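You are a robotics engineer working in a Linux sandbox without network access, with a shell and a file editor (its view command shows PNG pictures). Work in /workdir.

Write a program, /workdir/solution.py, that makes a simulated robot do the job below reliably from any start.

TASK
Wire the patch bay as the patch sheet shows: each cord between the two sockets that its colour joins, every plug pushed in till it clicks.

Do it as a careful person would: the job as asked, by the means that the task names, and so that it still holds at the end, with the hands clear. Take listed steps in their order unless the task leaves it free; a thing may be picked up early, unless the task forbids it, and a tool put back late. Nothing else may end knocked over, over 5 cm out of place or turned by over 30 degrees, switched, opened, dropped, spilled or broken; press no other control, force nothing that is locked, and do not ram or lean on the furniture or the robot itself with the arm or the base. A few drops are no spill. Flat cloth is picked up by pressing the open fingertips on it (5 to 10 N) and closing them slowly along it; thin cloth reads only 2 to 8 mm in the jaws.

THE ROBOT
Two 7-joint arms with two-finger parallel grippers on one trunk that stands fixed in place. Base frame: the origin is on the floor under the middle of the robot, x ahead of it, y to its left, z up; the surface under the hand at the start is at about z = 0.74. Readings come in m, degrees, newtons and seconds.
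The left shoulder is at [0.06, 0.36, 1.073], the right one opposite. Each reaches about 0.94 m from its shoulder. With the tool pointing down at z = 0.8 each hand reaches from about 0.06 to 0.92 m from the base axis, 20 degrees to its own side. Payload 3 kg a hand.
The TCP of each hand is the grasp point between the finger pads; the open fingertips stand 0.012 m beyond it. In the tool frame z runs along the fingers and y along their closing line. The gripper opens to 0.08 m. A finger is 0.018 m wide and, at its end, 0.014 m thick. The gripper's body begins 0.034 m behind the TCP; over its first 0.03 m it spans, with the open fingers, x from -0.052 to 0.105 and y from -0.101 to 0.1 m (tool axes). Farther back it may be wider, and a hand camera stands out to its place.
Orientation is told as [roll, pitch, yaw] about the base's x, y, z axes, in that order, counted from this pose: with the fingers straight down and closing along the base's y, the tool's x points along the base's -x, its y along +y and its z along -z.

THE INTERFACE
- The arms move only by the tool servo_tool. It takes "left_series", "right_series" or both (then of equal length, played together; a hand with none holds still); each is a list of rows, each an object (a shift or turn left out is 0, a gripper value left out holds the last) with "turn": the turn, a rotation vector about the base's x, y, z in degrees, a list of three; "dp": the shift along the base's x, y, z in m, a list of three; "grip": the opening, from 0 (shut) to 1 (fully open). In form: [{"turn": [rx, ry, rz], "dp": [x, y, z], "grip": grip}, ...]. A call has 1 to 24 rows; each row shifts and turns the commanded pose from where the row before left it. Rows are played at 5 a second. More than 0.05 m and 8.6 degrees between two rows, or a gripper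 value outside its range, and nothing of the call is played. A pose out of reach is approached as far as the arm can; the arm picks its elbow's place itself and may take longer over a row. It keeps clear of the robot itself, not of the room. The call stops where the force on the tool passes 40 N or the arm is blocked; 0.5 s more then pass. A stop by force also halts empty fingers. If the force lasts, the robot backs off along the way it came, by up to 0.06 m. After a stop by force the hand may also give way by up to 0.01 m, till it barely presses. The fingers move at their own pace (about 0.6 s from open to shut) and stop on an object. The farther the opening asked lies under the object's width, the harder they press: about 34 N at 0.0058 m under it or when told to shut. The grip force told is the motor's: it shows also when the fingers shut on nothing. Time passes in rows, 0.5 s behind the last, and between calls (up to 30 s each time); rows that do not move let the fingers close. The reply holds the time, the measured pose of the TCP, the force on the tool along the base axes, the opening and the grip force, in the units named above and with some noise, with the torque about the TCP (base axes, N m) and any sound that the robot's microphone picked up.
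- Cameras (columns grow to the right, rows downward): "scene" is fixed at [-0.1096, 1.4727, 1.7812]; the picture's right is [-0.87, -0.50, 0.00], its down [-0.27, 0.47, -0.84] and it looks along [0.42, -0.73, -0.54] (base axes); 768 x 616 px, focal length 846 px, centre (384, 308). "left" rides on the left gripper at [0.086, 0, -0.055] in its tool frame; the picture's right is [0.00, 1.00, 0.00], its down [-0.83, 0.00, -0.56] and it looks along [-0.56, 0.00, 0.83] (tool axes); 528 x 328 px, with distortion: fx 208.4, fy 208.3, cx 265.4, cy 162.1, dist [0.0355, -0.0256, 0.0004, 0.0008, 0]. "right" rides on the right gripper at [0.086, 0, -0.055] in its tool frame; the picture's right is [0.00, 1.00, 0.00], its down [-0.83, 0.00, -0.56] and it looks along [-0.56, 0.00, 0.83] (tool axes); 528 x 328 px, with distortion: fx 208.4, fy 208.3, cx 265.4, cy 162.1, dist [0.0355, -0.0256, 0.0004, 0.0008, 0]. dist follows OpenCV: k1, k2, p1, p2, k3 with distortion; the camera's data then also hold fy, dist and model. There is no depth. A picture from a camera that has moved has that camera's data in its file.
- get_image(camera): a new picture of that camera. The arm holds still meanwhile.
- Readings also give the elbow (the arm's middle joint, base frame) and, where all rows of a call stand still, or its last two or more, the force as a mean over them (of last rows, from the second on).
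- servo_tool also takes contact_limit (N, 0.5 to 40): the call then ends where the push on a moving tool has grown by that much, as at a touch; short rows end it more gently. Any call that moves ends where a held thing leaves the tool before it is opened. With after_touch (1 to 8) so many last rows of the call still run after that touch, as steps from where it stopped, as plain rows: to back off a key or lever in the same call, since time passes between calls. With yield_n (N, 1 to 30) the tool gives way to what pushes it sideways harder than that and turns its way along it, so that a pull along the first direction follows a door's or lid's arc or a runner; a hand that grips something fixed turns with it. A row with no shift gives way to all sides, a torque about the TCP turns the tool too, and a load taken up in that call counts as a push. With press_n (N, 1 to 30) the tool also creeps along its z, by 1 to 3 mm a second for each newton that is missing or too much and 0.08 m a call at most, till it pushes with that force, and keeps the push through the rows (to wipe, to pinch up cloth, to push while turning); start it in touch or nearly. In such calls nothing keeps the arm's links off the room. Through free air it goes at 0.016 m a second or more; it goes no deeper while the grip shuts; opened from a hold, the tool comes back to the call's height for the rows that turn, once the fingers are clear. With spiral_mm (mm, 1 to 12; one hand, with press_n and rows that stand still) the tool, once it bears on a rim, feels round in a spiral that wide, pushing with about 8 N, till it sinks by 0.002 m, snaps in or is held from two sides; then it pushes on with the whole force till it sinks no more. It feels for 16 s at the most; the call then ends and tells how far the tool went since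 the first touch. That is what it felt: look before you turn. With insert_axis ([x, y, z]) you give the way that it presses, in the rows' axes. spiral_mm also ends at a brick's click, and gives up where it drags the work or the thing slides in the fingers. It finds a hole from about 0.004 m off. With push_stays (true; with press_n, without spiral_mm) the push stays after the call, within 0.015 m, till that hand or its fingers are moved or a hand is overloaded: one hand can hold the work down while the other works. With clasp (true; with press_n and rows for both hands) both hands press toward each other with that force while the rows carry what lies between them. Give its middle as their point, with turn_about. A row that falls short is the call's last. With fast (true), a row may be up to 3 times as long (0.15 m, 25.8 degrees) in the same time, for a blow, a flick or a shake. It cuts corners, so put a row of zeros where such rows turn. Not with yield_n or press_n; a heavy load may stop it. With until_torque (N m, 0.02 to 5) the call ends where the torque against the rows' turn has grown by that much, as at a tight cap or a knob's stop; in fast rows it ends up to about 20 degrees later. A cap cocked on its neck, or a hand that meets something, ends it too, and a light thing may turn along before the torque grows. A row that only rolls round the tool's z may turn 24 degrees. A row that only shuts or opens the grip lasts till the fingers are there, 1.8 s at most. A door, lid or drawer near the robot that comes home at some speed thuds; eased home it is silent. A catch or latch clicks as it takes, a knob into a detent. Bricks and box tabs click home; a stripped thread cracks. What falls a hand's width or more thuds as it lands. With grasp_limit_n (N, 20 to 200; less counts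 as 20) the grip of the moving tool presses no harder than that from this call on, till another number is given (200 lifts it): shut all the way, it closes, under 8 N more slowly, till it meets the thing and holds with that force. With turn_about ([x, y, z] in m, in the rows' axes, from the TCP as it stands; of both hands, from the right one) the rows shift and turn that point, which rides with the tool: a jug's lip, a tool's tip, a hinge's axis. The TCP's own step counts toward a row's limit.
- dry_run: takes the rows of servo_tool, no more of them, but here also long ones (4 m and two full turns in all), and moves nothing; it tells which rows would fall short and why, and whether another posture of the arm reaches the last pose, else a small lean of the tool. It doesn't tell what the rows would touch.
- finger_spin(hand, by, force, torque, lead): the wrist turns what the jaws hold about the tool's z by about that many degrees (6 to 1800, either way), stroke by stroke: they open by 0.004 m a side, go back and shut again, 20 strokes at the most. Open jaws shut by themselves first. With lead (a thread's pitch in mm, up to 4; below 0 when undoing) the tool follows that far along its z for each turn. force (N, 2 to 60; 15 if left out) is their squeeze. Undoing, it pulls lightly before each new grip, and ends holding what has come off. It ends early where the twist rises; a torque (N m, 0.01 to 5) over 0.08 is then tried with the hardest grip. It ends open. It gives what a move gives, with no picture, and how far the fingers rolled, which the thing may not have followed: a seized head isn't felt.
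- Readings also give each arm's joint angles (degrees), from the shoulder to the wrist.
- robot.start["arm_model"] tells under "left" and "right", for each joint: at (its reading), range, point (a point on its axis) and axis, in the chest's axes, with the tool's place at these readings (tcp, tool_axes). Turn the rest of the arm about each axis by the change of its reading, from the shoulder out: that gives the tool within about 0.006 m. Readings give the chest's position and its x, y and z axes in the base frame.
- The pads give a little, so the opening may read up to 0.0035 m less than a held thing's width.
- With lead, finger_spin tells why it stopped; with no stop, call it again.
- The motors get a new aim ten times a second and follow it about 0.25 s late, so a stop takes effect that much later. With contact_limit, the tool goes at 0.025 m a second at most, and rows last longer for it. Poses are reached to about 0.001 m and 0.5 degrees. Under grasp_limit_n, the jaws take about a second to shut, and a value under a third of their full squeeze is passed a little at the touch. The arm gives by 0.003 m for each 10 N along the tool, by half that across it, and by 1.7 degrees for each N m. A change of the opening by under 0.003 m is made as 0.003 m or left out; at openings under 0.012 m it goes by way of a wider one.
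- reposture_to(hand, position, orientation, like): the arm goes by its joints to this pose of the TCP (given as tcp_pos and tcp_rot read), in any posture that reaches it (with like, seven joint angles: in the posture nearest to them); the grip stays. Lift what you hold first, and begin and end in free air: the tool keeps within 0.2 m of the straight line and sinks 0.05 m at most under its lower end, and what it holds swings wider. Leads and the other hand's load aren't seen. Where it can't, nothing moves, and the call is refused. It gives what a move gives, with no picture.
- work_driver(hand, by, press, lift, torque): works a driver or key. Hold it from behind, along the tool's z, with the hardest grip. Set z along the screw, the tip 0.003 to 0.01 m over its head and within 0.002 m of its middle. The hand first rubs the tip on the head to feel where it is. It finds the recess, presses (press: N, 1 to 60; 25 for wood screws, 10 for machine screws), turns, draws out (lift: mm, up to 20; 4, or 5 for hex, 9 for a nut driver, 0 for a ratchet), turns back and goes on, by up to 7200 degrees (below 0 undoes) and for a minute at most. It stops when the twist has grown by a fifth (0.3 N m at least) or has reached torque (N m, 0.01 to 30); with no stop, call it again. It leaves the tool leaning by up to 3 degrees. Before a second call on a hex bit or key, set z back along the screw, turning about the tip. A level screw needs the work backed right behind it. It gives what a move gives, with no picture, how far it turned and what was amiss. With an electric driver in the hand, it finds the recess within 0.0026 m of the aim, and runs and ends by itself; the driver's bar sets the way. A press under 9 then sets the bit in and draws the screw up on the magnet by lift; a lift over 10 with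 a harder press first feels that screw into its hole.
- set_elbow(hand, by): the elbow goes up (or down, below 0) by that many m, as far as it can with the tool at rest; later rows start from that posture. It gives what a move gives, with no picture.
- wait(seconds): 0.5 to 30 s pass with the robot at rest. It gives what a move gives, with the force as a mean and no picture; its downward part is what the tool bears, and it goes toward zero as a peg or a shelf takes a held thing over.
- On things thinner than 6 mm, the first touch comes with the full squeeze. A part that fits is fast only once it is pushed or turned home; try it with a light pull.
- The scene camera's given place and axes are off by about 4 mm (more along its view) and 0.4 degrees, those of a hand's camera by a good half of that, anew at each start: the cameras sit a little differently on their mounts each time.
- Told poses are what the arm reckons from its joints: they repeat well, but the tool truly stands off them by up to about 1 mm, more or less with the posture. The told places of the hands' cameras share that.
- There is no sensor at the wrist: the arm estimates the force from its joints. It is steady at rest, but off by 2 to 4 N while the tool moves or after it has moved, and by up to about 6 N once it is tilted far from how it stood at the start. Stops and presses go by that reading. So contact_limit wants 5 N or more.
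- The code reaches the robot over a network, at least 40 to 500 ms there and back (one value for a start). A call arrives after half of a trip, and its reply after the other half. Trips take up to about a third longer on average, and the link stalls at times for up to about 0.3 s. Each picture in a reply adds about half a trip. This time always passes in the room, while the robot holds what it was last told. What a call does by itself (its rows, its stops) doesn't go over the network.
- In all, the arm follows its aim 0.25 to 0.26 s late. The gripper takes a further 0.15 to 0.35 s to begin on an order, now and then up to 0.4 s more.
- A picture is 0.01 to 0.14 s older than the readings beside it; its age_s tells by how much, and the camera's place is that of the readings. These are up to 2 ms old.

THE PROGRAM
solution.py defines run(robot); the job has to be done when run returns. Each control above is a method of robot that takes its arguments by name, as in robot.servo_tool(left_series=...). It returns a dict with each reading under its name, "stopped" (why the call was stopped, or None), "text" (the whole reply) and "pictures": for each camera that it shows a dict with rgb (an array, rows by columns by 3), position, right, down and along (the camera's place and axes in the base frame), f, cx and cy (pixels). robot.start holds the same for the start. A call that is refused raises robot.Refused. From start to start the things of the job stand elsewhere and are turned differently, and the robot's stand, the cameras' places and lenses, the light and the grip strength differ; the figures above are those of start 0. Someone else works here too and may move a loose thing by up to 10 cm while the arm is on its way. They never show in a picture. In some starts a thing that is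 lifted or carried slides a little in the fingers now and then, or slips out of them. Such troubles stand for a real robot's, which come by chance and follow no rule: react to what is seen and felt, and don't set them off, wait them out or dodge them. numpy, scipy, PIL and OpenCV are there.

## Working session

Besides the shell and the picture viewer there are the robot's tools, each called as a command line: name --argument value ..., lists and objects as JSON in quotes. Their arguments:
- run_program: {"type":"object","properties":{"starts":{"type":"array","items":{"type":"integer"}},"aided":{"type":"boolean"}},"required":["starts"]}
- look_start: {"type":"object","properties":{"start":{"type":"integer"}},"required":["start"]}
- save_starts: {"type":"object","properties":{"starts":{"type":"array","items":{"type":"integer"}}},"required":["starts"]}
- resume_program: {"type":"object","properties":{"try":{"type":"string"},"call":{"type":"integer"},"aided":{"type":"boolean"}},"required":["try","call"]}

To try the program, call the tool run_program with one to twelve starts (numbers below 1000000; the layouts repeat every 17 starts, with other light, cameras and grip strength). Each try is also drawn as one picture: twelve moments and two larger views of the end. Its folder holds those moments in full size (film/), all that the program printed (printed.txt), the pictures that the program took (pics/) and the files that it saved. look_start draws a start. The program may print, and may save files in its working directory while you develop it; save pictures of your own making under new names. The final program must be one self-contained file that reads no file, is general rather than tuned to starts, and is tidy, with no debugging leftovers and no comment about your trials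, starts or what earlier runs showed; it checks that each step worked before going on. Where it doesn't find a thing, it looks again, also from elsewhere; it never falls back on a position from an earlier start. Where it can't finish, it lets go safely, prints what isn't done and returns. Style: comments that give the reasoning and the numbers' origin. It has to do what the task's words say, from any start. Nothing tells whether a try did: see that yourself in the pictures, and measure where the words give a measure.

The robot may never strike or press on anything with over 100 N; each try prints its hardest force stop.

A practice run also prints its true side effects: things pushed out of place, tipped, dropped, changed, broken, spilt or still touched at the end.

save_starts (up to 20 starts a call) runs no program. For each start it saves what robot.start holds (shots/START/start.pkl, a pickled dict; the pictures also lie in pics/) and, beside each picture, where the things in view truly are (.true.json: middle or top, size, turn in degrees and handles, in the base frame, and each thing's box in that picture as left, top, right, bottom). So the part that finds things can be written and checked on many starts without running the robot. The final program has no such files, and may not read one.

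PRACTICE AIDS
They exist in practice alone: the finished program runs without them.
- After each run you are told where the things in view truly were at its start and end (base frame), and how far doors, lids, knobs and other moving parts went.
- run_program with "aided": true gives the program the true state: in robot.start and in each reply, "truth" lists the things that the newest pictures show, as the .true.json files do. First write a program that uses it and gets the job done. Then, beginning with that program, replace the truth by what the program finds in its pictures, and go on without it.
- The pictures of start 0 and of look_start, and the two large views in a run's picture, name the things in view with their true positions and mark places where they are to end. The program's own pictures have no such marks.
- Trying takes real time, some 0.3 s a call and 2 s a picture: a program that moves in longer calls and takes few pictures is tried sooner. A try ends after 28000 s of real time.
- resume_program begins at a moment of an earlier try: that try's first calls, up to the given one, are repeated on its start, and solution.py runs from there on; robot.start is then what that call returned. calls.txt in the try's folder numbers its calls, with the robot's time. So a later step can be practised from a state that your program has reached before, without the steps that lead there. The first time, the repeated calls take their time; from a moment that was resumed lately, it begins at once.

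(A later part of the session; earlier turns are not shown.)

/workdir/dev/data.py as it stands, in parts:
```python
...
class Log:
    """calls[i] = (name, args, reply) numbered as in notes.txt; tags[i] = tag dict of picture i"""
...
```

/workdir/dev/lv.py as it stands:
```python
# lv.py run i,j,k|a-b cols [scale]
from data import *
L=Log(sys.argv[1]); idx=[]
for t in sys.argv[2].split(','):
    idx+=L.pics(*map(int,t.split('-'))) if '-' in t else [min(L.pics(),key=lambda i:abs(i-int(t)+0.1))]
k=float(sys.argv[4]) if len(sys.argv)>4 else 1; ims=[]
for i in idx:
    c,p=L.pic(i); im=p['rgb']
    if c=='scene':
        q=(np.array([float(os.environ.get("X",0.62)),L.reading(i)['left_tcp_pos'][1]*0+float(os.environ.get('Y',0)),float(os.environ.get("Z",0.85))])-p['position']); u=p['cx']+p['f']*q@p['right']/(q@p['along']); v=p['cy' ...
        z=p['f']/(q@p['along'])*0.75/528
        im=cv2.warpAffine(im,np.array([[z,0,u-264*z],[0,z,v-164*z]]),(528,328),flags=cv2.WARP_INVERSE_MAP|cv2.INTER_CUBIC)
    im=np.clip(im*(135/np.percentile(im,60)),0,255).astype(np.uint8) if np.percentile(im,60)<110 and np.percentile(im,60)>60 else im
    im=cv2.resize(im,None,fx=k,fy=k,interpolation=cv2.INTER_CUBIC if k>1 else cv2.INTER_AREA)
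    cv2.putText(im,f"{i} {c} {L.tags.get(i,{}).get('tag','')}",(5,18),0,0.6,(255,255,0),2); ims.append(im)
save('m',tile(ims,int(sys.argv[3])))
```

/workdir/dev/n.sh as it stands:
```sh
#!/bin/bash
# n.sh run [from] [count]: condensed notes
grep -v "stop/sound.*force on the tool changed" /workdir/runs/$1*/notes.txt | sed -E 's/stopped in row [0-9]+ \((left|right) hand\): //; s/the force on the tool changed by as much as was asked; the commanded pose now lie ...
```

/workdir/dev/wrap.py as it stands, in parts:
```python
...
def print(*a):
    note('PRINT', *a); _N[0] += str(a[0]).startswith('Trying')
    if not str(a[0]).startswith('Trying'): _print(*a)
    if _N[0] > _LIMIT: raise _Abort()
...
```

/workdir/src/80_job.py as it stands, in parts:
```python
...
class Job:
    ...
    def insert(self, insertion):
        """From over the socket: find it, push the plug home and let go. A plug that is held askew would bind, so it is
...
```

run_program --starts '[29,30,31,32,33,34,35,36,37,38,39,40]' --aided true

```text
start 29: the program ran to its end; ended at 930 s after 434 calls; force stops 0; side effects: none; picture: runs/020_start29/film.png
truly, at the start (base frame, m): green patch cord middle [0.548, 0.333, 0.743]; green cord plug middle [0.418, 0.342, 0.747], turned 68.0 degrees; green cord plug middle [0.436, 0.38, 0.747], turned -116.0 degrees; red patch cord middle [0.675, 0.441, 0.743]; red cord plug middle [0.547, 0.434, 0.747], turned -97.0 degrees; red cord plug middle [0.552, 0.476, 0.747], turned 84.0 degrees; white patch cord middle [0.72, 0.64, 0.743]; white cord plug middle [0.619, 0.563, 0.747], turned 118.0 degrees; white cord plug middle [0.599, 0.6, 0.747], turned -63.0 degrees; blue patch cord middle [0.557, -0.115, 0.743]; blue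 cord plug middle [0.442, -0.069, 0.747], turned -114.0 degrees; blue cord plug middle [0.459, -0.031, 0.747], turned 67.0 degrees; orange patch cord middle [0.711, -0.264, 0.743]; orange cord plug middle [0.584, -0.277, 0.747], turned -94.0 degrees; orange cord plug middle [0.586, -0.235, 0.747], turned 87.0 degrees; yellow patch cord middle [0.667, -0.371, 0.743]
truly, at the end (base frame, m): green patch cord middle [0.614, 0.079, 0.917]; green cord plug middle [0.582, 0.036, 0.796], turned 79.0 degrees; green cord plug middle [0.638, 0.121, 0.796], turned -122.0 degrees; red patch cord middle [0.589, 0.226, 0.914]; red cord plug middle [0.638, 0.251, 0.796], turned -123.0 degrees; red cord plug middle [0.582, 0.165, 0.796], turned 81.0 degrees; white patch cord middle [0.614, 0.039, 0.898]; white cord plug middle [0.638, 0.036, 0.796], turned 153.0 degrees; white cord plug middle [0.582, -0.051, 0.796], turned 6.0 degrees; blue patch cord middle [0.585, 0.113, 0.894]; blue cord plug middle [0.582, 0.207, 0.796], turned 4.0 degrees; blue cord plug middle [0.638, 0.078, 0.796], turned 166.0 degrees; orange patch cord middle [0.607, 0.02, 0.917]; orange cord plug middle [0.638, -0.05, 0.796], turned 102.0 degrees; orange cord plug middle [0.582, 0.078, 0.796], turned -55.0 degrees; yellow patch cord middle [0.624, 0.245, 0.917]
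All cords are wired.

start 30: the program ran to its end; ended at 135 s after 68 calls; force stops 13, the hardest at 90 N; side effects: pb green a is still touched; pb green b is still touched; pb green cord is still touched; picture: runs/020_start30/film.png
truly, at the start (base frame, m): green patch cord middle [0.509, 0.328, 0.743]; green cord plug middle [0.396, 0.284, 0.747], turned 93.0 degrees; green cord plug middle [0.41, 0.324, 0.747], turned 72.0 degrees; red patch cord middle [0.753, 0.504, 0.743]; red cord plug middle [0.626, 0.486, 0.747], turned -92.0 degrees; red cord plug middle [0.627, 0.528, 0.747], turned 89.0 degrees; white patch cord middle [0.681, 0.6, 0.743]; white cord plug middle [0.554, 0.586, 0.747], turned 87.0 degrees; white cord plug middle [0.557, 0.628, 0.747], turned -94.0 degrees; blue patch cord middle [0.609, -0.092, 0.746]; blue cord plug middle [0.491, -0.063, 0.747], turned -105.0 degrees; blue cord plug middle [0.5, -0.022, 0.747], turned -110.0 degrees; orange patch cord middle [0.544, -0.114, 0.744]; orange cord plug middle [0.434, -0.176, 0.747], turned 82.0 degrees; orange cord plug middle [0.419, -0.141, 0.747], turned 112.0 degrees; yellow patch cord middle [0.486, -0.191, 0.745]
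truly, at the end (base frame, m): green patch cord middle [0.436, 0.113, 1.139]; green cord plug middle [0.386, -0.04, 1.061], turned 18.0 degrees; green cord plug middle [0.429, 0.182, 1.043], turned -45.0 degrees; red patch cord middle [0.753, 0.504, 0.743]; red cord plug middle [0.626, 0.486, 0.747], turned -92.0 degrees; red cord plug middle [0.627, 0.528, 0.747], turned 89.0 degrees; white patch cord middle [0.681, 0.6, 0.743]; white cord plug middle [0.554, 0.586, 0.747], turned 87.0 degrees; white cord plug middle [0.557, 0.628, 0.747], turned -94.0 degrees; blue patch cord middle [0.609, -0.092, 0.746]; blue cord plug middle [0.491, -0.063, 0.747], turned -105.0 degrees; blue cord plug middle [0.5, -0.022, 0.747], turned -110.0 degrees; orange patch cord middle [0.544, -0.114, 0.744]; orange cord plug middle [0.434, -0.176, 0.747], turned 82.0 degrees; orange cord plug middle [0.419, -0.141, 0.747], turned 112.0 degrees; yellow patch cord middle [0.486, -0.191, 0.745]
aborted

start 31: the program ran to its end; ended at 1229 s after 588 calls; force stops 0; side effects: none; picture: runs/020_start31/film.png
truly, at the start (base frame, m): green patch cord middle [0.642, 0.283, 0.743]; green cord plug middle [0.554, 0.191, 0.747], turned 129.0 degrees; green cord plug middle [0.53, 0.223, 0.747], turned 126.0 degrees; red patch cord middle [0.547, 0.269, 0.744]; red cord plug middle [0.429, 0.221, 0.747], turned 102.0 degrees; red cord plug middle [0.419, 0.262, 0.747], turned 102.0 degrees; white patch cord middle [0.511, 0.422, 0.743]; white cord plug middle [0.404, 0.352, 0.747], turned 115.0 degrees; white cord plug middle [0.387, 0.39, 0.747], turned -67.0 degrees; blue patch cord middle [0.575, -0.258, 0.744]; blue cord plug middle [0.474, -0.241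, 0.747], turned -78.0 degrees; blue cord plug middle [0.466, -0.2, 0.747], turned 101.0 degrees; orange patch cord middle [0.698, -0.395, 0.743]; orange cord plug middle [0.572, -0.416, 0.747], turned -90.0 degrees; orange cord plug middle [0.571, -0.374, 0.747], turned 91.0 degrees; yellow patch cord middle [0.494, -0.472, 0.743]
truly, at the end (base frame, m): green patch cord middle [0.664, -0.073, 0.867]; green cord plug middle [0.582, -0.114, 0.796], turned 61.0 degrees; green cord plug middle [0.638, -0.029, 0.796], turned -125.0 degrees; red patch cord middle [0.609, 0.052, 0.919]; red cord plug middle [0.582, 0.015, 0.796], turned 86.0 degrees; red cord plug middle [0.638, 0.1, 0.796], turned -116.0 degrees; white patch cord middle [0.613, -0.137, 0.914]; white cord plug middle [0.638, -0.115, 0.796], turned 132.0 degrees; white cord plug middle [0.582, -0.201, 0.796], turned 36.0 degrees; blue patch cord middle [0.656, 0.002, 0.872]; blue cord plug middle [0.638, -0.072, 0.796], turned 138.0 degrees; blue cord plug middle [0.582, 0.057, 0.796], turned -86.0 degrees; orange patch cord middle [0.573, -0.15, 0.901]; orange cord plug middle [0.582, -0.072, 0.796], turned -25.0 degrees; orange cord plug middle [0.638, -0.201, 0.796], turned 111.0 degrees; yellow patch cord middle [0.622, 0.071, 0.919]
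All cords are wired.

start 32: the program ran to its end; ended at 1172 s after 534 calls; force stops 0; side effects: none; picture: runs/020_start32/film.png
truly, at the start (base frame, m): green patch cord middle [0.618, 0.265, 0.744]; green cord plug middle [0.489, 0.277, 0.747], turned 63.0 degrees; green cord plug middle [0.51, 0.314, 0.747], turned -119.0 degrees; red patch cord middle [0.662, 0.393, 0.743]; red cord plug middle [0.534, 0.387, 0.747], turned -98.0 degrees; red cord plug middle [0.539, 0.429, 0.747], turned 84.0 degrees; white patch cord middle [0.517, 0.523, 0.743]; white cord plug middle [0.403, 0.466, 0.747], turned 108.0 degrees; white cord plug middle [0.39, 0.506, 0.747], turned -74.0 degrees; blue patch cord middle [0.523, -0.133, 0.743]; blue cord plug middle [0.423, -0.129, 0.747], turned -69.0 degrees; blue cord plug middle [0.408, -0.09, 0.747], turned 111.0 degrees; orange patch cord middle [0.743, -0.319, 0.743]; orange cord plug middle [0.617, -0.341, 0.747], turned -90.0 degrees; orange cord plug middle [0.617, -0.299, 0.747], turned 91.0 degrees; yellow patch cord middle [0.606, -0.386, 0.743]
truly, at the end (base frame, m): green patch cord middle [0.65, 0.033, 0.827]; green cord plug middle [0.582, -0.014, 0.796], turned 86.0 degrees; green cord plug middle [0.638, 0.071, 0.796], turned -177.0 degrees; red patch cord middle [0.584, 0.166, 0.914]; red cord plug middle [0.638, 0.2, 0.796], turned -111.0 degrees; red cord plug middle [0.582, 0.114, 0.796], turned 50.0 degrees; white patch cord middle [0.628, -0.064, 0.918]; white cord plug middle [0.582, -0.101, 0.796], turned 5.0 degrees; white cord plug middle [0.638, -0.015, 0.796], turned -81.0 degrees; blue patch cord middle [0.623, 0.057, 0.893]; blue cord plug middle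 [0.582, 0.157, 0.796], turned -177.0 degrees; blue cord plug middle [0.638, 0.028, 0.796], turned -17.0 degrees; orange patch cord middle [0.581, -0.051, 0.909]; orange cord plug middle [0.582, 0.028, 0.796], turned -96.0 degrees; orange cord plug middle [0.638, -0.101, 0.796], turned 124.0 degrees; yellow patch cord middle [0.614, 0.149, 0.913]
All cords are wired.

start 33: the program ran to its end; ended at 939 s after 447 calls; force stops 0; side effects: none; picture: runs/020_start33/film.png
truly, at the start (base frame, m): green patch cord middle [0.57, 0.209, 0.743]; green cord plug middle [0.443, 0.18, 0.747], turned 84.0 degrees; green cord plug middle [0.449, 0.222, 0.747], turned -98.0 degrees; red patch cord middle [0.649, 0.309, 0.743]; red cord plug middle [0.528, 0.272, 0.747], turned 102.0 degrees; red cord plug middle [0.52, 0.309, 0.747], turned 96.0 degrees; white patch cord middle [0.621, 0.34, 0.746]; white cord plug middle [0.509, 0.409, 0.747], turned 49.0 degrees; white cord plug middle [0.559, 0.453, 0.747], turned 37.0 degrees; blue patch cord middle [0.587, -0.188, 0.745]; blue cord plug middle [0.499, -0.166, 0.747], turned -74.0 degrees; blue cord plug middle [0.488, -0.125, 0.747], turned 106.0 degrees; orange patch cord middle [0.564, -0.281, 0.743]; orange cord plug middle [0.46, -0.355, 0.747], turned -64.0 degrees; orange cord plug middle [0.442, -0.317, 0.747], turned 116.0 degrees; yellow patch cord middle [0.694, -0.43, 0.743]
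truly, at the end (base frame, m): green patch cord middle [0.707, -0.043, 0.895]; green cord plug middle [0.632, -0.065, 0.796], turned -25.0 degrees; green cord plug middle [0.688, 0.021, 0.796], turned -119.0 degrees; red patch cord middle [0.688, 0.086, 0.91]; red cord plug middle [0.632, 0.064, 0.796], turned 64.0 degrees; red cord plug middle [0.688, 0.15, 0.796], turned -95.0 degrees; white patch cord middle [0.698, -0.13, 0.898]; white cord plug middle [0.632, -0.151, 0.796], turned 21.0 degrees; white cord plug middle [0.688, -0.065, 0.796], turned 156.0 degrees; blue patch cord middle [0.669, -0.001, 0.886]; blue cord plug middle [0.632, 0.107, 0.796], turned -174.0 degrees; blue cord plug middle [0.688, -0.022, 0.796], turned -19.0 degrees; orange patch cord middle [0.63, -0.103, 0.908]; orange cord plug middle [0.632, -0.022, 0.796], turned -82.0 degrees; orange cord plug middle [0.688, -0.151, 0.796], turned 103.0 degrees; yellow patch cord middle [0.665, 0.098, 0.913]
All cords are wired.

start 34: the program ran to its end; ended at 1227 s after 489 calls; force stops 0; side effects: none; picture: runs/020_start34/film.png
truly, at the start (base frame, m): green patch cord middle [0.548, 0.262, 0.744]; green cord plug middle [0.44, 0.234, 0.747], turned 58.0 degrees; green cord plug middle [0.463, 0.269, 0.747], turned 63.0 degrees; red patch cord middle [0.63, 0.46, 0.743]; red cord plug middle [0.514, 0.408, 0.747], turned -76.0 degrees; red cord plug middle [0.503, 0.448, 0.747], turned 105.0 degrees; white patch cord middle [0.813, 0.55, 0.743]; white cord plug middle [0.686, 0.532, 0.747], turned 90.0 degrees; white cord plug middle [0.687, 0.574, 0.747], turned -92.0 degrees; blue patch cord middle [0.606, -0.113, 0.744]; blue cord plug middle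 [0.493, -0.14, 0.747], turned -68.0 degrees; blue cord plug middle [0.477, -0.101, 0.747], turned 113.0 degrees; orange patch cord middle [0.604, -0.218, 0.743]; orange cord plug middle [0.487, -0.269, 0.747], turned -77.0 degrees; orange cord plug middle [0.477, -0.228, 0.747], turned 104.0 degrees; yellow patch cord middle [0.585, -0.419, 0.743]
truly, at the end (base frame, m): green patch cord middle [0.708, 0.088, 0.829]; green cord plug middle [0.632, 0.036, 0.796], turned -25.0 degrees; green cord plug middle [0.688, 0.121, 0.796], turned -131.0 degrees; red patch cord middle [0.685, 0.187, 0.912]; red cord plug middle [0.632, 0.164, 0.795], turned 64.0 degrees; red cord plug middle [0.688, 0.25, 0.796], turned -101.0 degrees; white patch cord middle [0.659, 0.017, 0.913]; white cord plug middle [0.688, 0.035, 0.796], turned 158.0 degrees; white cord plug middle [0.632, -0.051, 0.796], turned 25.0 degrees; blue patch cord middle [0.712, 0.161, 0.872]; blue cord plug middle [0.632, 0.207, 0.796], turned -152.0 degrees; blue cord plug middle [0.688, 0.078, 0.796], turned -63.0 degrees; orange patch cord middle [0.634, 0.01, 0.911]; orange cord plug middle [0.632, 0.078, 0.796], turned -79.0 degrees; orange cord plug middle [0.688, -0.051, 0.796], turned 88.0 degrees; yellow patch cord middle [0.667, 0.211, 0.917]
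All cords are wired.

start 35: the program ran to its end; ended at 1110 s after 474 calls; force stops 1, the hardest at 40 N; side effects: none; picture: runs/020_start35/film.png
truly, at the start (base frame, m): green patch cord middle [0.592, 0.328, 0.743]; green cord plug middle [0.476, 0.275, 0.747], turned 106.0 degrees; green cord plug middle [0.465, 0.316, 0.747], turned -76.0 degrees; red patch cord middle [0.773, 0.409, 0.743]; red cord plug middle [0.645, 0.417, 0.747], turned -104.0 degrees; red cord plug middle [0.655, 0.458, 0.747], turned 77.0 degrees; white patch cord middle [0.747, 0.565, 0.743]; white cord plug middle [0.621, 0.542, 0.747], turned 92.0 degrees; white cord plug middle [0.621, 0.584, 0.747], turned -90.0 degrees; blue patch cord middle [0.588, -0.091, 0.744]; blue cord plug middle [0.512, -0.072, 0.747], turned -66.0 degrees; blue cord plug middle [0.494, -0.034, 0.747], turned 115.0 degrees; orange patch cord middle [0.635, -0.228, 0.743]; orange cord plug middle [0.515, -0.179, 0.747], turned 56.0 degrees; orange cord plug middle [0.541, -0.144, 0.747], turned 63.0 degrees; yellow patch cord middle [0.668, -0.215, 0.746]
truly, at the end (base frame, m): green patch cord middle [0.707, 0.048, 0.884]; green cord plug middle [0.632, 0.035, 0.796], turned 55.0 degrees; green cord plug middle [0.688, 0.121, 0.796], turned -102.0 degrees; red patch cord middle [0.635, 0.213, 0.914]; red cord plug middle [0.688, 0.25, 0.796], turned -99.0 degrees; red cord plug middle [0.632, 0.164, 0.796], turned 82.0 degrees; white patch cord middle [0.663, 0.003, 0.917]; white cord plug middle [0.688, 0.035, 0.796], turned 136.0 degrees; white cord plug middle [0.632, -0.051, 0.796], turned 26.0 degrees; blue patch cord middle [0.633, 0.094, 0.828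]; blue cord plug middle [0.688, 0.078, 0.796], turned -19.0 degrees; blue cord plug middle [0.632, 0.207, 0.796], turned -82.0 degrees; orange patch cord middle [0.691, 0.031, 0.908]; orange cord plug middle [0.688, -0.05, 0.796], turned 95.0 degrees; orange cord plug middle [0.632, 0.078, 0.796], turned -51.0 degrees; yellow patch cord middle [0.669, 0.205, 0.915]
All cords are wired.

start 36: the program ran to its end; ended at 1000 s after 418 calls; force stops 0; side effects: none; picture: runs/020_start36/film.png
truly, at the start (base frame, m): green patch cord middle [0.558, 0.333, 0.745]; green cord plug middle [0.434, 0.291, 0.747], turned 100.0 degrees; green cord plug middle [0.435, 0.332, 0.747], turned 100.0 degrees; red patch cord middle [0.656, 0.411, 0.752]; red cord plug middle [0.53, 0.4, 0.747], turned -83.0 degrees; red cord plug middle [0.536, 0.443, 0.747], turned -107.0 degrees; white patch cord middle [0.516, 0.396, 0.745]; white cord plug middle [0.39, 0.413, 0.747], turned -105.0 degrees; white cord plug middle [0.402, 0.453, 0.747], turned -107.0 degrees; blue patch cord middle [0.51, -0.158, 0.743]; blue cord plug middle [0.384, -0.14, 0.747], turned -108.0 degrees; blue cord plug middle [0.396, -0.1, 0.747], turned 73.0 degrees; orange patch cord middle [0.604, -0.231, 0.743]; orange cord plug middle [0.493, -0.294, 0.747], turned -70.0 degrees; orange cord plug middle [0.478, -0.255, 0.747], turned 111.0 degrees; yellow patch cord middle [0.751, -0.37, 0.743]
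truly, at the end (base frame, m): green patch cord middle [0.588, 0.034, 0.915]; green cord plug middle [0.638, 0.071, 0.796], turned -98.0 degrees; green cord plug middle [0.582, -0.015, 0.796], turned 58.0 degrees; red patch cord middle [0.616, 0.149, 0.919]; red cord plug middle [0.638, 0.2, 0.796], turned 57.0 degrees; red cord plug middle [0.582, 0.114, 0.796], turned -98.0 degrees; white patch cord middle [0.644, -0.076, 0.903]; white cord plug middle [0.582, -0.101, 0.796], turned 16.0 degrees; white cord plug middle [0.638, -0.015, 0.796], turned 161.0 degrees; blue patch cord middle [0.658, 0.122, 0.883]; blue cord plug middle [0.638, 0.028, 0.796], turned 151.0 degrees; blue cord plug middle [0.582, 0.157, 0.796], turned 8.0 degrees; orange patch cord middle [0.582, -0.05, 0.91]; orange cord plug middle [0.582, 0.028, 0.796], turned -89.0 degrees; orange cord plug middle [0.638, -0.101, 0.796], turned 91.0 degrees; yellow patch cord middle [0.626, 0.173, 0.917]
All cords are wired.

start 37: the program ran to its end; ended at 1213 s after 600 calls; force stops 0; side effects: pb orange a is still touched; pb orange b is still touched; picture: runs/020_start37/film.png
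truly, at the start (base frame, m): green patch cord middle [0.703, 0.161, 0.744]; green cord plug middle [0.579, 0.139, 0.747], turned -114.0 degrees; green cord plug middle [0.596, 0.178, 0.747], turned -114.0 degrees; red patch cord middle [0.69, 0.292, 0.743]; red cord plug middle [0.575, 0.237, 0.747], turned -74.0 degrees; red cord plug middle [0.563, 0.277, 0.747], turned 107.0 degrees; white patch cord middle [0.654, 0.388, 0.743]; white cord plug middle [0.528, 0.364, 0.747], turned 92.0 degrees; white cord plug middle [0.527, 0.406, 0.747], turned -89.0 degrees; blue patch cord middle [0.632, -0.269, 0.743]; blue cord plug middle [0.523, -0.301, 0.747], turned -63.0 degrees; blue cord plug middle [0.504, -0.264, 0.747], turned 117.0 degrees; orange patch cord middle [0.768, -0.425, 0.743]; orange cord plug middle [0.64, -0.419, 0.747], turned -102.0 degrees; orange cord plug middle [0.649, -0.378, 0.747], turned 79.0 degrees; yellow patch cord middle [0.657, -0.421, 0.744]
truly, at the end (base frame, m): green patch cord middle [0.682, -0.064, 0.898]; green cord plug middle [0.738, -0.028, 0.796], turned -109.0 degrees; green cord plug middle [0.682, -0.114, 0.796], turned 90.0 degrees; red patch cord middle [0.684, 0.065, 0.914]; red cord plug middle [0.738, 0.101, 0.795], turned -112.0 degrees; red cord plug middle [0.682, 0.014, 0.796], turned 83.0 degrees; white patch cord middle [0.71, -0.135, 0.913]; white cord plug middle [0.738, -0.115, 0.795], turned 155.0 degrees; white cord plug middle [0.682, -0.201, 0.796], turned -5.0 degrees; blue patch cord middle [0.767, 0.008, 0.878]; blue cord plug middle [0.738, -0.071, 0.796], turned 118.0 degrees; blue cord plug middle [0.682, 0.057, 0.796], turned 30.0 degrees; orange patch cord middle [0.655, -0.252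, 1.049]; orange cord plug middle [0.538, -0.179, 1.003], turned -79.0 degrees; orange cord plug middle [0.739, -0.281, 0.919], turned 124.0 degrees; yellow patch cord middle [0.722, 0.133, 0.812]
aborted

start 38: the program ran to its end; ended at 1065 s after 471 calls; force stops 0; side effects: none; picture: runs/020_start38/film.png
truly, at the start (base frame, m): green patch cord middle [0.56, 0.218, 0.745]; green cord plug middle [0.455, 0.142, 0.747], turned -72.0 degrees; green cord plug middle [0.442, 0.182, 0.747], turned -73.0 degrees; red patch cord middle [0.582, 0.274, 0.743]; red cord plug middle [0.457, 0.303, 0.747], turned -114.0 degrees; red cord plug middle [0.474, 0.342, 0.747], turned 68.0 degrees; white patch cord middle [0.557, 0.501, 0.743]; white cord plug middle [0.456, 0.423, 0.747], turned 119.0 degrees; white cord plug middle [0.436, 0.46, 0.747], turned -63.0 degrees; blue patch cord middle [0.551, -0.217, 0.743]; blue cord plug middle [0.432, -0.232, 0.747], turned -79.0 degrees; blue cord plug middle [0.424, -0.191, 0.747], turned 101.0 degrees; orange patch cord middle [0.573, -0.319, 0.743]; orange cord plug middle [0.451, -0.355, 0.747], turned -83.0 degrees; orange cord plug middle [0.446, -0.313, 0.747], turned 98.0 degrees; yellow patch cord middle [0.568, -0.485, 0.743]
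truly, at the end (base frame, m): green patch cord middle [0.595, -0.006, 0.91]; green cord plug middle [0.638, 0.021, 0.796], turned -155.0 degrees; green cord plug middle [0.582, -0.065, 0.796], turned -23.0 degrees; red patch cord middle [0.577, 0.124, 0.909]; red cord plug middle [0.638, 0.15, 0.796], turned -111.0 degrees; red cord plug middle [0.582, 0.065, 0.796], turned 77.0 degrees; white patch cord middle [0.63, -0.115, 0.916]; white cord plug middle [0.582, -0.151, 0.796], turned 25.0 degrees; white cord plug middle [0.638, -0.065, 0.796], turned -117.0 degrees; blue patch cord middle [0.589, 0.03, 0.903]; blue cord plug middle [0.582, 0.107, 0.796], turned 22.0 degrees; blue cord plug middle [0.638, -0.022, 0.796], turned 167.0 degrees; orange patch cord middle [0.574, -0.103, 0.902]; orange cord plug middle [0.582, -0.021, 0.796], turned -39.0 degrees; orange cord plug middle [0.638, -0.151, 0.795], turned 103.0 degrees; yellow patch cord middle [0.627, 0.135, 0.918]
All cords are wired.

start 39: the program ran to its end; ended at 1250 s after 506 calls; force stops 0; side effects: none; picture: runs/020_start39/film.png
truly, at the start (base frame, m): green patch cord middle [0.627, 0.272, 0.743]; green cord plug middle [0.503, 0.24, 0.747], turned 96.0 degrees; green cord plug middle [0.499, 0.282, 0.747], turned -85.0 degrees; red patch cord middle [0.69, 0.328, 0.743]; red cord plug middle [0.562, 0.326, 0.747], turned -99.0 degrees; red cord plug middle [0.568, 0.367, 0.747], turned 82.0 degrees; white patch cord middle [0.582, 0.409, 0.743]; white cord plug middle [0.466, 0.351, 0.747], turned 96.0 degrees; white cord plug middle [0.462, 0.393, 0.747], turned -84.0 degrees; blue patch cord middle [0.561, -0.221, 0.744]; blue cord plug middle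 [0.437, -0.252, 0.747], turned 95.0 degrees; blue cord plug middle [0.434, -0.21, 0.747], turned 95.0 degrees; orange patch cord middle [0.625, -0.304, 0.743]; orange cord plug middle [0.508, -0.355, 0.747], turned -76.0 degrees; orange cord plug middle [0.498, -0.314, 0.747], turned 105.0 degrees; yellow patch cord middle [0.597, -0.404, 0.743]
truly, at the end (base frame, m): green patch cord middle [0.614, 0.008, 0.859]; green cord plug middle [0.688, 0.021, 0.796], turned -121.0 degrees; green cord plug middle [0.632, -0.065, 0.796], turned 25.0 degrees; red patch cord middle [0.683, 0.092, 0.914]; red cord plug middle [0.632, 0.065, 0.796], turned 80.0 degrees; red cord plug middle [0.688, 0.15, 0.796], turned -111.0 degrees; white patch cord middle [0.708, -0.123, 0.884]; white cord plug middle [0.632, -0.151, 0.796], turned -90.0 degrees; white cord plug middle [0.688, -0.065, 0.796], turned -171.0 degrees; blue patch cord middle [0.653, 0.026, 0.908]; blue cord plug middle [0.632, 0.107, 0.796], turned 8.0 degrees; blue cord plug middle [0.688, -0.022, 0.796], turned -168.0 degrees; orange patch cord middle [0.669, -0.081, 0.917]; orange cord plug middle [0.688, -0.151, 0.796], turned 103.0 degrees; orange cord plug middle [0.632, -0.022, 0.796], turned -61.0 degrees; yellow patch cord middle [0.684, 0.155, 0.91]
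All cords are wired.

start 40: the program ran to its end; ended at 1113 s after 448 calls; force stops 0; side effects: none; picture: runs/020_start40/film.png
truly, at the start (base frame, m): green patch cord middle [0.536, 0.275, 0.743]; green cord plug middle [0.431, 0.207, 0.747], turned 118.0 degrees; green cord plug middle [0.411, 0.244, 0.747], turned -63.0 degrees; red patch cord middle [0.732, 0.34, 0.743]; red cord plug middle [0.605, 0.327, 0.747], turned -94.0 degrees; red cord plug middle [0.608, 0.369, 0.747], turned 87.0 degrees; white patch cord middle [0.567, 0.421, 0.743]; white cord plug middle [0.464, 0.346, 0.747], turned 117.0 degrees; white cord plug middle [0.445, 0.383, 0.747], turned -64.0 degrees; blue patch cord middle [0.499, -0.164, 0.743]; blue cord plug middle [0.405, -0.157, 0.747], turned -68.0 degrees; blue cord plug middle [0.389, -0.118, 0.747], turned 112.0 degrees; orange patch cord middle [0.59, -0.401, 0.743]; orange cord plug middle [0.466, -0.371, 0.747], turned -114.0 degrees; orange cord plug middle [0.482, -0.332, 0.747], turned 67.0 degrees; yellow patch cord middle [0.723, -0.461, 0.743]
truly, at the end (base frame, m): green patch cord middle [0.599, 0.009, 0.906]; green cord plug middle [0.638, 0.021, 0.796], turned -152.0 degrees; green cord plug middle [0.582, -0.065, 0.796], turned -27.0 degrees; red patch cord middle [0.583, 0.115, 0.914]; red cord plug middle [0.638, 0.15, 0.796], turned -122.0 degrees; red cord plug middle [0.582, 0.064, 0.796], turned 88.0 degrees; white patch cord middle [0.644, -0.128, 0.902]; white cord plug middle [0.582, -0.151, 0.796], turned 25.0 degrees; white cord plug middle [0.638, -0.065, 0.796], turned 160.0 degrees; blue patch cord middle [0.662, 0.051, 0.847]; blue cord plug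 middle [0.638, -0.022, 0.796], turned 171.0 degrees; blue cord plug middle [0.582, 0.107, 0.796], turned 14.0 degrees; orange patch cord middle [0.582, -0.102, 0.91]; orange cord plug middle [0.582, -0.022, 0.795], turned -84.0 degrees; orange cord plug middle [0.638, -0.151, 0.796], turned 105.0 degrees; yellow patch cord middle [0.601, 0.075, 0.894]
All cords are wired.
```

```bash
cd /workdir; bash dev/n.sh 020_start30 0 45; echo; for s in 29 31 32 33 34 35 36 37 38 39 40; do echo "== $s"; grep -E "PRINT Try|snag|40 N|pop|swing|stray|short" runs/020_start$s/notes.txt | cut -c1-150 | sed 's/PRINT Trying again: //'; done
```

```text
#30 t55 pick green (.884, .878) [.403 .280 .747] right [160.0 -16.0 0] -74 .028 3.49 False
#34 t68 close .76 [-1.4 2.4 0] .11
#37 t74 grip .013
#38 t74   true taken [-4.3 0 -1.0] 90 90
#49 t98 hanging (([-33.4 17.7 8.6], [.331 .099 -.938], .857))
#49 t98 hanging (([-33.6 18.0 8.8], [.331 .099 -.938], .858))
#49 t98 take left [45.3 45.0 14.9] -66 .021 6
#53 t108   true round [1.1 .100 .300] 20 20
#54 t111 grip .013
#55 t111   true taken [6.0 .300 -.400] 22 22
#56 t115   stop/sound the force on the tool passed its limit at 90 N (the readings are from after the stop) None
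#56 t115 short right [.413 -.028 1.1 183.9 23.9 -2.2] [.398 -.050 1.1 180.0 20.0 0] [55.4 -22.2 -9.4 147.0 -29.6 38.2 -117.3]
#56 t115 PRINT Trying again: the right hand did not arrive (the force on the tool passed its limit at 90 N (the readings are from after the stop)).
#57 t117   stop/sound the force on the tool passed its limit at 52 N (the readings are from after the stop) None
#57 t117 short right [.389 -.036 1.1 178.1 19.0 -1.6] [.398 -.050 1.1 180.0 20.0 0] [56.9 -22.9 -8.4 143.2 -22.8 48.0 -115.8]
#57 t117 PRINT Trying again: the right hand did not arrive (the force on the tool passed its limit at 52 N (the readings are from after the stop)).
#58 t119   stop/sound the force on the tool passed its limit at 40 N (the readings are from after the stop) None
#58 t119 short right [.397 -.038 1.1 179.4 20.7 -1.9] [.398 -.050 1.1 180.0 20.0 0] [56.1 -21.8 -8.8 144.2 -25.0 44.5 -116.3]
#58 t119 PRINT Trying again: the right hand did not arrive (the force on the tool passed its limit at 40 N (the readings are from after the stop)).
#59 t121   stop/sound the force on the tool passed its limit at 41 N (the readings are from after the stop) None
#59 t121 short right [.398 -.037 1.1 179.9 21.1 -1.8] [.398 -.050 1.1 180.0 20.0 0] [55.9 -21.6 -8.7 144.3 -25.4 43.9 -116.5]
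#59 t121 PRINT Trying again: the right hand did not arrive (the force on the tool passed its limit at 41 N (the readings are from after the stop)).
#60 t122   stop/sound the force on the tool passed its limit at 41 N (the readings are from after the stop) None
#60 t122 short right [.398 -.037 1.1 180.0 20.7 -1.8] [.398 -.050 1.1 180.0 20.0 0] [55.9 -21.6 -8.7 144.2 -24.9 44.2 -116.9]
#60 t122 PRINT Trying again: the right hand did not arrive (the force on the tool passed its limit at 41 N (the readings are from after the stop)).
#61 t124   stop/sound the force on the tool passed its limit at 40 N (the readings are from after the stop) None
#61 t124 short right [.399 -.037 1.1 179.8 20.5 -1.9] [.398 -.050 1.1 180.0 20.0 0] [55.8 -21.7 -8.8 144.1 -24.5 44.1 -117.2]
#61 t124 PRINT Trying again: the right hand did not arrive (the force on the tool passed its limit at 40 N (the readings are from after the stop)).
#62 t126   stop/sound the force on the tool passed its limit at 40 N (the readings are from after the stop) None
#62 t126 short right [.398 -.038 1.1 179.8 20.9 -1.8] [.398 -.050 1.1 180.0 20.0 0] [55.6 -21.6 -8.4 144.4 -25.0 43.9 -116.7]
#62 t126 PRINT Trying again: the right hand did not arrive (the force on the tool passed its limit at 40 N (the readings are from after the stop)).
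#63 t127   stop/sound the force on the tool passed its limit at 41 N (the readings are from after the stop) None
#63 t127 short right [.398 -.038 1.1 179.9 20.7 -1.7] [.398 -.050 1.1 180.0 20.0 0] [55.5 -21.5 -8.4 144.1 -24.7 44.2 -117.0]
#63 t127 PRINT Trying again: the right hand did not arrive (the force on the tool passed its limit at 41 N (the readings are from after the stop)).
#64 t129   stop/sound the force on the tool passed its limit at 41 N (the readings are from after the stop) None
#64 t129 short right [.399 -.036 1.1 179.8 20.5 -1.9] [.398 -.050 1.1 180.0 20.0 0] [55.5 -21.4 -8.4 144.0 -24.3 44.1 -117.1]
#64 t129 PRINT Trying again: the right hand did not arrive (the force on the tool passed its limit at 41 N (the readings are from after the stop)).
#65 t130   stop/sound the force on the tool passed its limit at 40 N (the readings are from after the stop) None
#65 t130 short right [.398 -.038 1.1 179.7 20.8 -1.9] [.398 -.050 1.1 180.0 20.0 0] [55.3 -21.6 -8.2 144.4 -24.7 43.9 -116.8]
#65 t130 PRINT Trying again: the right hand did not arrive (the force on the tool passed its limit at 40 N (the readings are from after the stop)).
#66 t132   stop/sound the force on the tool passed its limit at 40 N (the readings are from after the stop) None
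#66 t132 short right [.399 -.037 1.1 179.5 20.6 -2.0] [.398 -.050 1.1 180.0 20.0 0] [55.2 -21.5 -8.2 144.2 -24.3 43.9 -117.0]
#66 t132 PRINT Trying again: the right hand did not arrive (the force on the tool passed its limit at 40 N (the readings are from after the stop)).
#67 t134   stop/sound the force on the tool passed its limit at 40 N (the readings are from after the stop) None
#67 t134 short right [.398 -.037 1.1 180.1 20.9 -1.6] [.398 -.050 1.1 180.0 20.0 0] [55.1 -21.6 -7.9 144.3 -24.7 44.0 -117.2]

== 29
== 31
#127 t232 short right [0.4737 -0.1982 0.8084 191.2 0.0000 -0.2000] [0.4736 -0.1973 0.8127 191.3 -0.0001 0.0000] [15.6 15.1 5.0 147.4 -3.7 17.5 -167.2]
#127 t232 the right hand did not arrive (stopped in row 6 (right hand): the held thing left the tool; the commanded pose is now th
#177 t327 the blue plug was not seen hanging still.
#193 t369 the blue plug was not seen hanging still.
#301 t601 short left [0.3999 0.1004 1.1 -180.0 19.6 0.2000] [0.3995 0.1002 1.1 -180.0 20.0 0.0000] [29.5 -28.5 11.0 152.0 -10.7 41.3 -133.0]
#301 t601 the left hand did not arrive (stopped in row 14 (right hand): the held thing left the tool; the commanded pose is now th
#515 t1069 the orange plug was not seen hanging still.
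== 32
#391 t837 the red plug was not seen hanging still.
== 33
#209 t414 swing left [-121.8 25.0 156.3 147.0 -31.4 43.7 -124.4] [32.8 -23.1 0.7480 148.0 -16.8 39.7 -135.1]
== 34
#57 t123 the left hand missed the green plug.
== 35
#99 t219   stop/sound stopped in row 7 (left hand): the force on the tool passed its limit at 40 N (the readings are from after the stop); the command
#120 t265 short left [0.4505 0.1744 0.9299 -89.9 -20.0 -0.0000] [0.4500 0.1751 0.9300 -90.0 -20.0 0.0000] [27.6 -7.4 -5.1 152.7 35.5 31.6 -97.3]
#120 t265 the left hand did not arrive (stopped in row 10 (left hand): the held thing left the tool; the commanded pose is now the
#133 t293 the blue cord hangs in the hand's way.
#178 t402 snag [0.0092 -0.0807 0.0543 -0.1000 -1.6 -0.2000]
== 36
#377 t890 stray left [0.4393 0.1148 0.9200 -195.6 57.9 -0.7000] ([0.4194 0.1325 0.9950 -167.8 38.9 -0.3500], [0.3995 0.1502 1.1 -180.0 20.0 0.0000]) [
#378 t896 the left arm's joints would throw it off its way.
== 37
#339 t682 short left [0.7260 0.1389 1.1 74.2 66.0 -0.2000] [0.7376 0.1409 1.1 75.0 66.0 0.0000] [-11.9 38.2 21.5 79.1 52.0 83.8 65.7]
#339 t682 the left hand did not arrive (stopped in row 7 (right hand): the held thing left the tool; the commanded pose is now the
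#343 t693 stray left [0.7259 0.1386 1.1 74.2 66.0 -0.2000] ([0.7259 0.1386 1.1 22.0 26.0 0.0000], [0.5803 0.1386 1.2 22.0 -14.0 0.0000], [0.5075 0.069
#343 t693 the left arm's joints would throw it off its way.
#343 t693 stray left [0.7259 0.1386 1.1 74.2 66.0 -0.2000] ([0.7259 0.1386 1.1 22.0 26.0 0.0000], [0.6053 0.1386 1.2 11.0 -14.0 0.0000], [0.5450 0.004
#343 t693 the left arm's joints would throw it off its way.
#343 t693 stray left [0.7259 0.1386 1.1 74.2 66.0 -0.2000] ([0.7259 0.1386 1.1 22.0 26.0 0.0000], [0.5803 0.1386 1.2 -19.0 -14.0 0.0000], [0.5075 -0.0
#343 t693 the left arm's joints would throw it off its way.
#343 t693 stray left [0.7259 0.1386 1.1 74.2 66.0 -0.2000] ([0.7259 0.1386 1.1 22.0 26.0 0.0000], [0.5803 0.1386 1.2 22.0 -14.0 0.0000], [0.5075 0.069
#343 t693 the left arm's joints would throw it off its way.
#544 t1103 the orange plug slipped out of the left hand.
#568 t1153 swing right [-139.2 -15.4 139.7 112.9 61.7 101.9 43.7] [-0.2026 11.9 4.5 113.8 54.9 94.4 47.5]
#568 t1153 stray right [0.5389 -0.1508 1.1 -59.8 65.9 0.3000] ([0.7396 -0.2885 1.1 -67.5 66.0 0.0000]) [-139.2 -15.4 139.7 112.9 61.7 101.9 43.7]
#568 t1153 the right arm's joints would throw it off its way.
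#569 t1155 swing right [-136.7 -16.0 136.9 112.8 62.5 102.8 43.3] [-0.2687 11.9 4.5 113.8 55.1 94.6 47.5]
#573 t1162 short right [0.7401 -0.2873 0.9356 -67.6 66.0 -0.0000] [0.7396 -0.2885 0.8531 -67.5 66.2 0.0000] [-163.5 -69.0 127.2 58.7 94.7 124.2 46.1]
#573 t1162 the right hand did not arrive (out of reach).
#576 t1171 swing right [-135.9 -16.6 135.7 112.5 62.5 103.5 42.8] [-0.2935 12.2 4.5 113.5 54.9 94.8 47.3]
#581 t1180 short right [0.7395 -0.2874 0.9260 -67.9 66.0 -0.4000] [0.7396 -0.2885 0.8531 -67.5 66.2 0.0000] [-163.4 -70.0 126.8 58.7 95.3 124.1 45.6]
#581 t1180 the right hand did not arrive (out of reach).
#584 t1188 swing right [-138.1 -15.8 138.5 112.5 61.8 102.6 43.7] [-0.2872 12.1 4.5 113.5 54.6 94.8 47.7]
#584 t1188 stray right [0.5389 -0.1506 1.1 -59.9 65.9 -0.2000] ([0.7396 -0.2885 1.1 -67.5 66.0 0.0000]) [-138.1 -15.8 138.5 112.5 61.8 102.6 43.7]
#584 t1188 the right arm's joints would throw it off its way.
#585 t1189 swing right [-137.9 -15.6 138.2 112.9 62.0 102.2 43.8] [-0.2329 11.8 4.5 114.0 55.0 94.3 47.7]
#585 t1189 stray right [0.5386 -0.1505 1.1 -60.5 65.9 -0.2000] ([0.7396 -0.2885 1.1 -67.5 66.0 0.0000]) [-137.9 -15.6 138.2 112.9 62.0 102.2 43.8]
#585 t1189 the right arm's joints would throw it off its way.
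#586 t1191 swing right [-132.9 -17.1 132.5 112.6 63.2 103.9 42.5] [-0.2168 11.9 4.5 113.8 54.8 94.5 47.1]
#590 t1198 short right [0.7393 -0.2886 0.9338 -67.7 66.3 -0.1000] [0.7396 -0.2885 0.8531 -67.5 66.2 0.0000] [-163.8 -69.1 127.4 58.8 94.7 124.3 46.0]
#590 t1198 the right hand did not arrive (out of reach).
#593 t1206 swing right [-133.4 -16.9 133.1 112.6 62.9 103.4 43.4] [-0.2386 12.0 4.4 113.6 54.5 94.5 47.9]
#597 t1213 short right [0.7403 -0.2887 0.9322 -67.7 66.1 -0.2000] [0.7396 -0.2885 0.8531 -67.5 66.2 0.0000] [-164.0 -69.6 127.3 58.0 94.9 124.3 46.1]
#597 t1213 the right hand did not arrive (out of reach).
== 38
#399 t890 the orange plug was not seen hanging still.
== 39
#50 t102 the green plug was not seen hanging still.
#75 t165 the green plug slipped out of the right hand.
#88 t198 the green plug was not seen hanging still.
#256 t609 short right [0.6885 -0.1498 1.1 -68.0 66.0 -0.3000] [0.6891 -0.1490 1.1 -67.5 66.0 0.0000] [-12.6 34.9 20.3 83.4 50.3 89.9 61.5]
#256 t609 the right hand did not arrive (stopped in row 7 (left hand): the held thing left the tool; the commanded pose is now the
== 40
#120 t278 the right hand missed the blue plug.
```

```bash
cd /workdir && ls runs/020_start30/film | head -30; python dev/lv.py 020_start30 43-56 3; python - <<'EOF'
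import sys; sys.path.insert(0,'dev')
from data import *
L=Log('020_start30')
for i in range(49,60):
    n,k,r=L.calls[i]
    if 'left_tcp_pos' in r: print(i,n,[len(v) for kk,v in k.items() if 'series' in kk],np.round(r['left_tcp_pos'],3),np.round(r['left_tcp_rot']),np.round(r['left_wrist_force']),'|',np.round(r['right_tcp_pos'],3),np.round(r['right_tcp_rot']),np.round(r['right_wrist_force']),(r['stopped'] or '')[:50])
EOF
```

```text
00_0s.png
01_11s.png
02_25s.png
03_30s.png
04_44s.png
05_60s.png
06_72s.png
07_90s.png
08_104s.png
09_111s.png
10_124s.png
11_135s.png
50 servo_tool [17] [0.389 0.244 0.869] [-0. 10. 46.] [-1. -1.  0.] | [0.347 0.002 1.17 ] [   0.   -6. -145.] [-1. -1. -0.] 
51 servo_tool [6] [0.447 0.082 0.854] [15. 45. 45.] [-0.  0.  2.] | [0.347 0.002 1.17 ] [   0.   -6. -145.] [-1. -0. -0.] 
52 servo_tool [8] [0.386 0.046 0.828] [15. 45. 45.] [ 1. -1.  0.] | [0.347 0.002 1.17 ] [   0.   -6. -145.] [-1.  0. -0.] 
54 servo_tool [1] [0.386 0.046 0.828] [15. 45. 45.] [ 1. -1.  0.] | [0.347 0.002 1.17 ] [   0.   -6. -145.] [-1.  0.  0.] 
56 servo_tool [12, 12] [0.442 0.175 1.056] [12. 47. 58.] [15.  3.  9.] | [ 0.414 -0.029  1.072] [  -2.   24. -176.] [13.  7. -4.] stopped in row 12 (right hand): the force on the t
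57 servo_tool [4, 4] [0.421 0.184 1.063] [10. 62. 71.] [ -0. -10.  -6.] | [ 0.389 -0.037  1.09 ] [ -2.  19. 178.] [ 2. 14.  6.] stopped in row 4 (right hand): the force on the to
58 servo_tool [4, 4] [0.432 0.184 1.066] [ 6. 60. 63.] [-0. -9. -4.] | [ 0.397 -0.038  1.082] [ -2.  21. 179.] [ 2. 10.  5.] stopped in row 4 (right hand): the force on the to
59 servo_tool [2, 2] [0.432 0.186 1.064] [ 6. 59. 63.] [-1. -9. -4.] | [ 0.399 -0.038  1.081] [ -2.  21. 180.] [4. 9. 5.] stopped in row 2 (right hand): the force on the to
```

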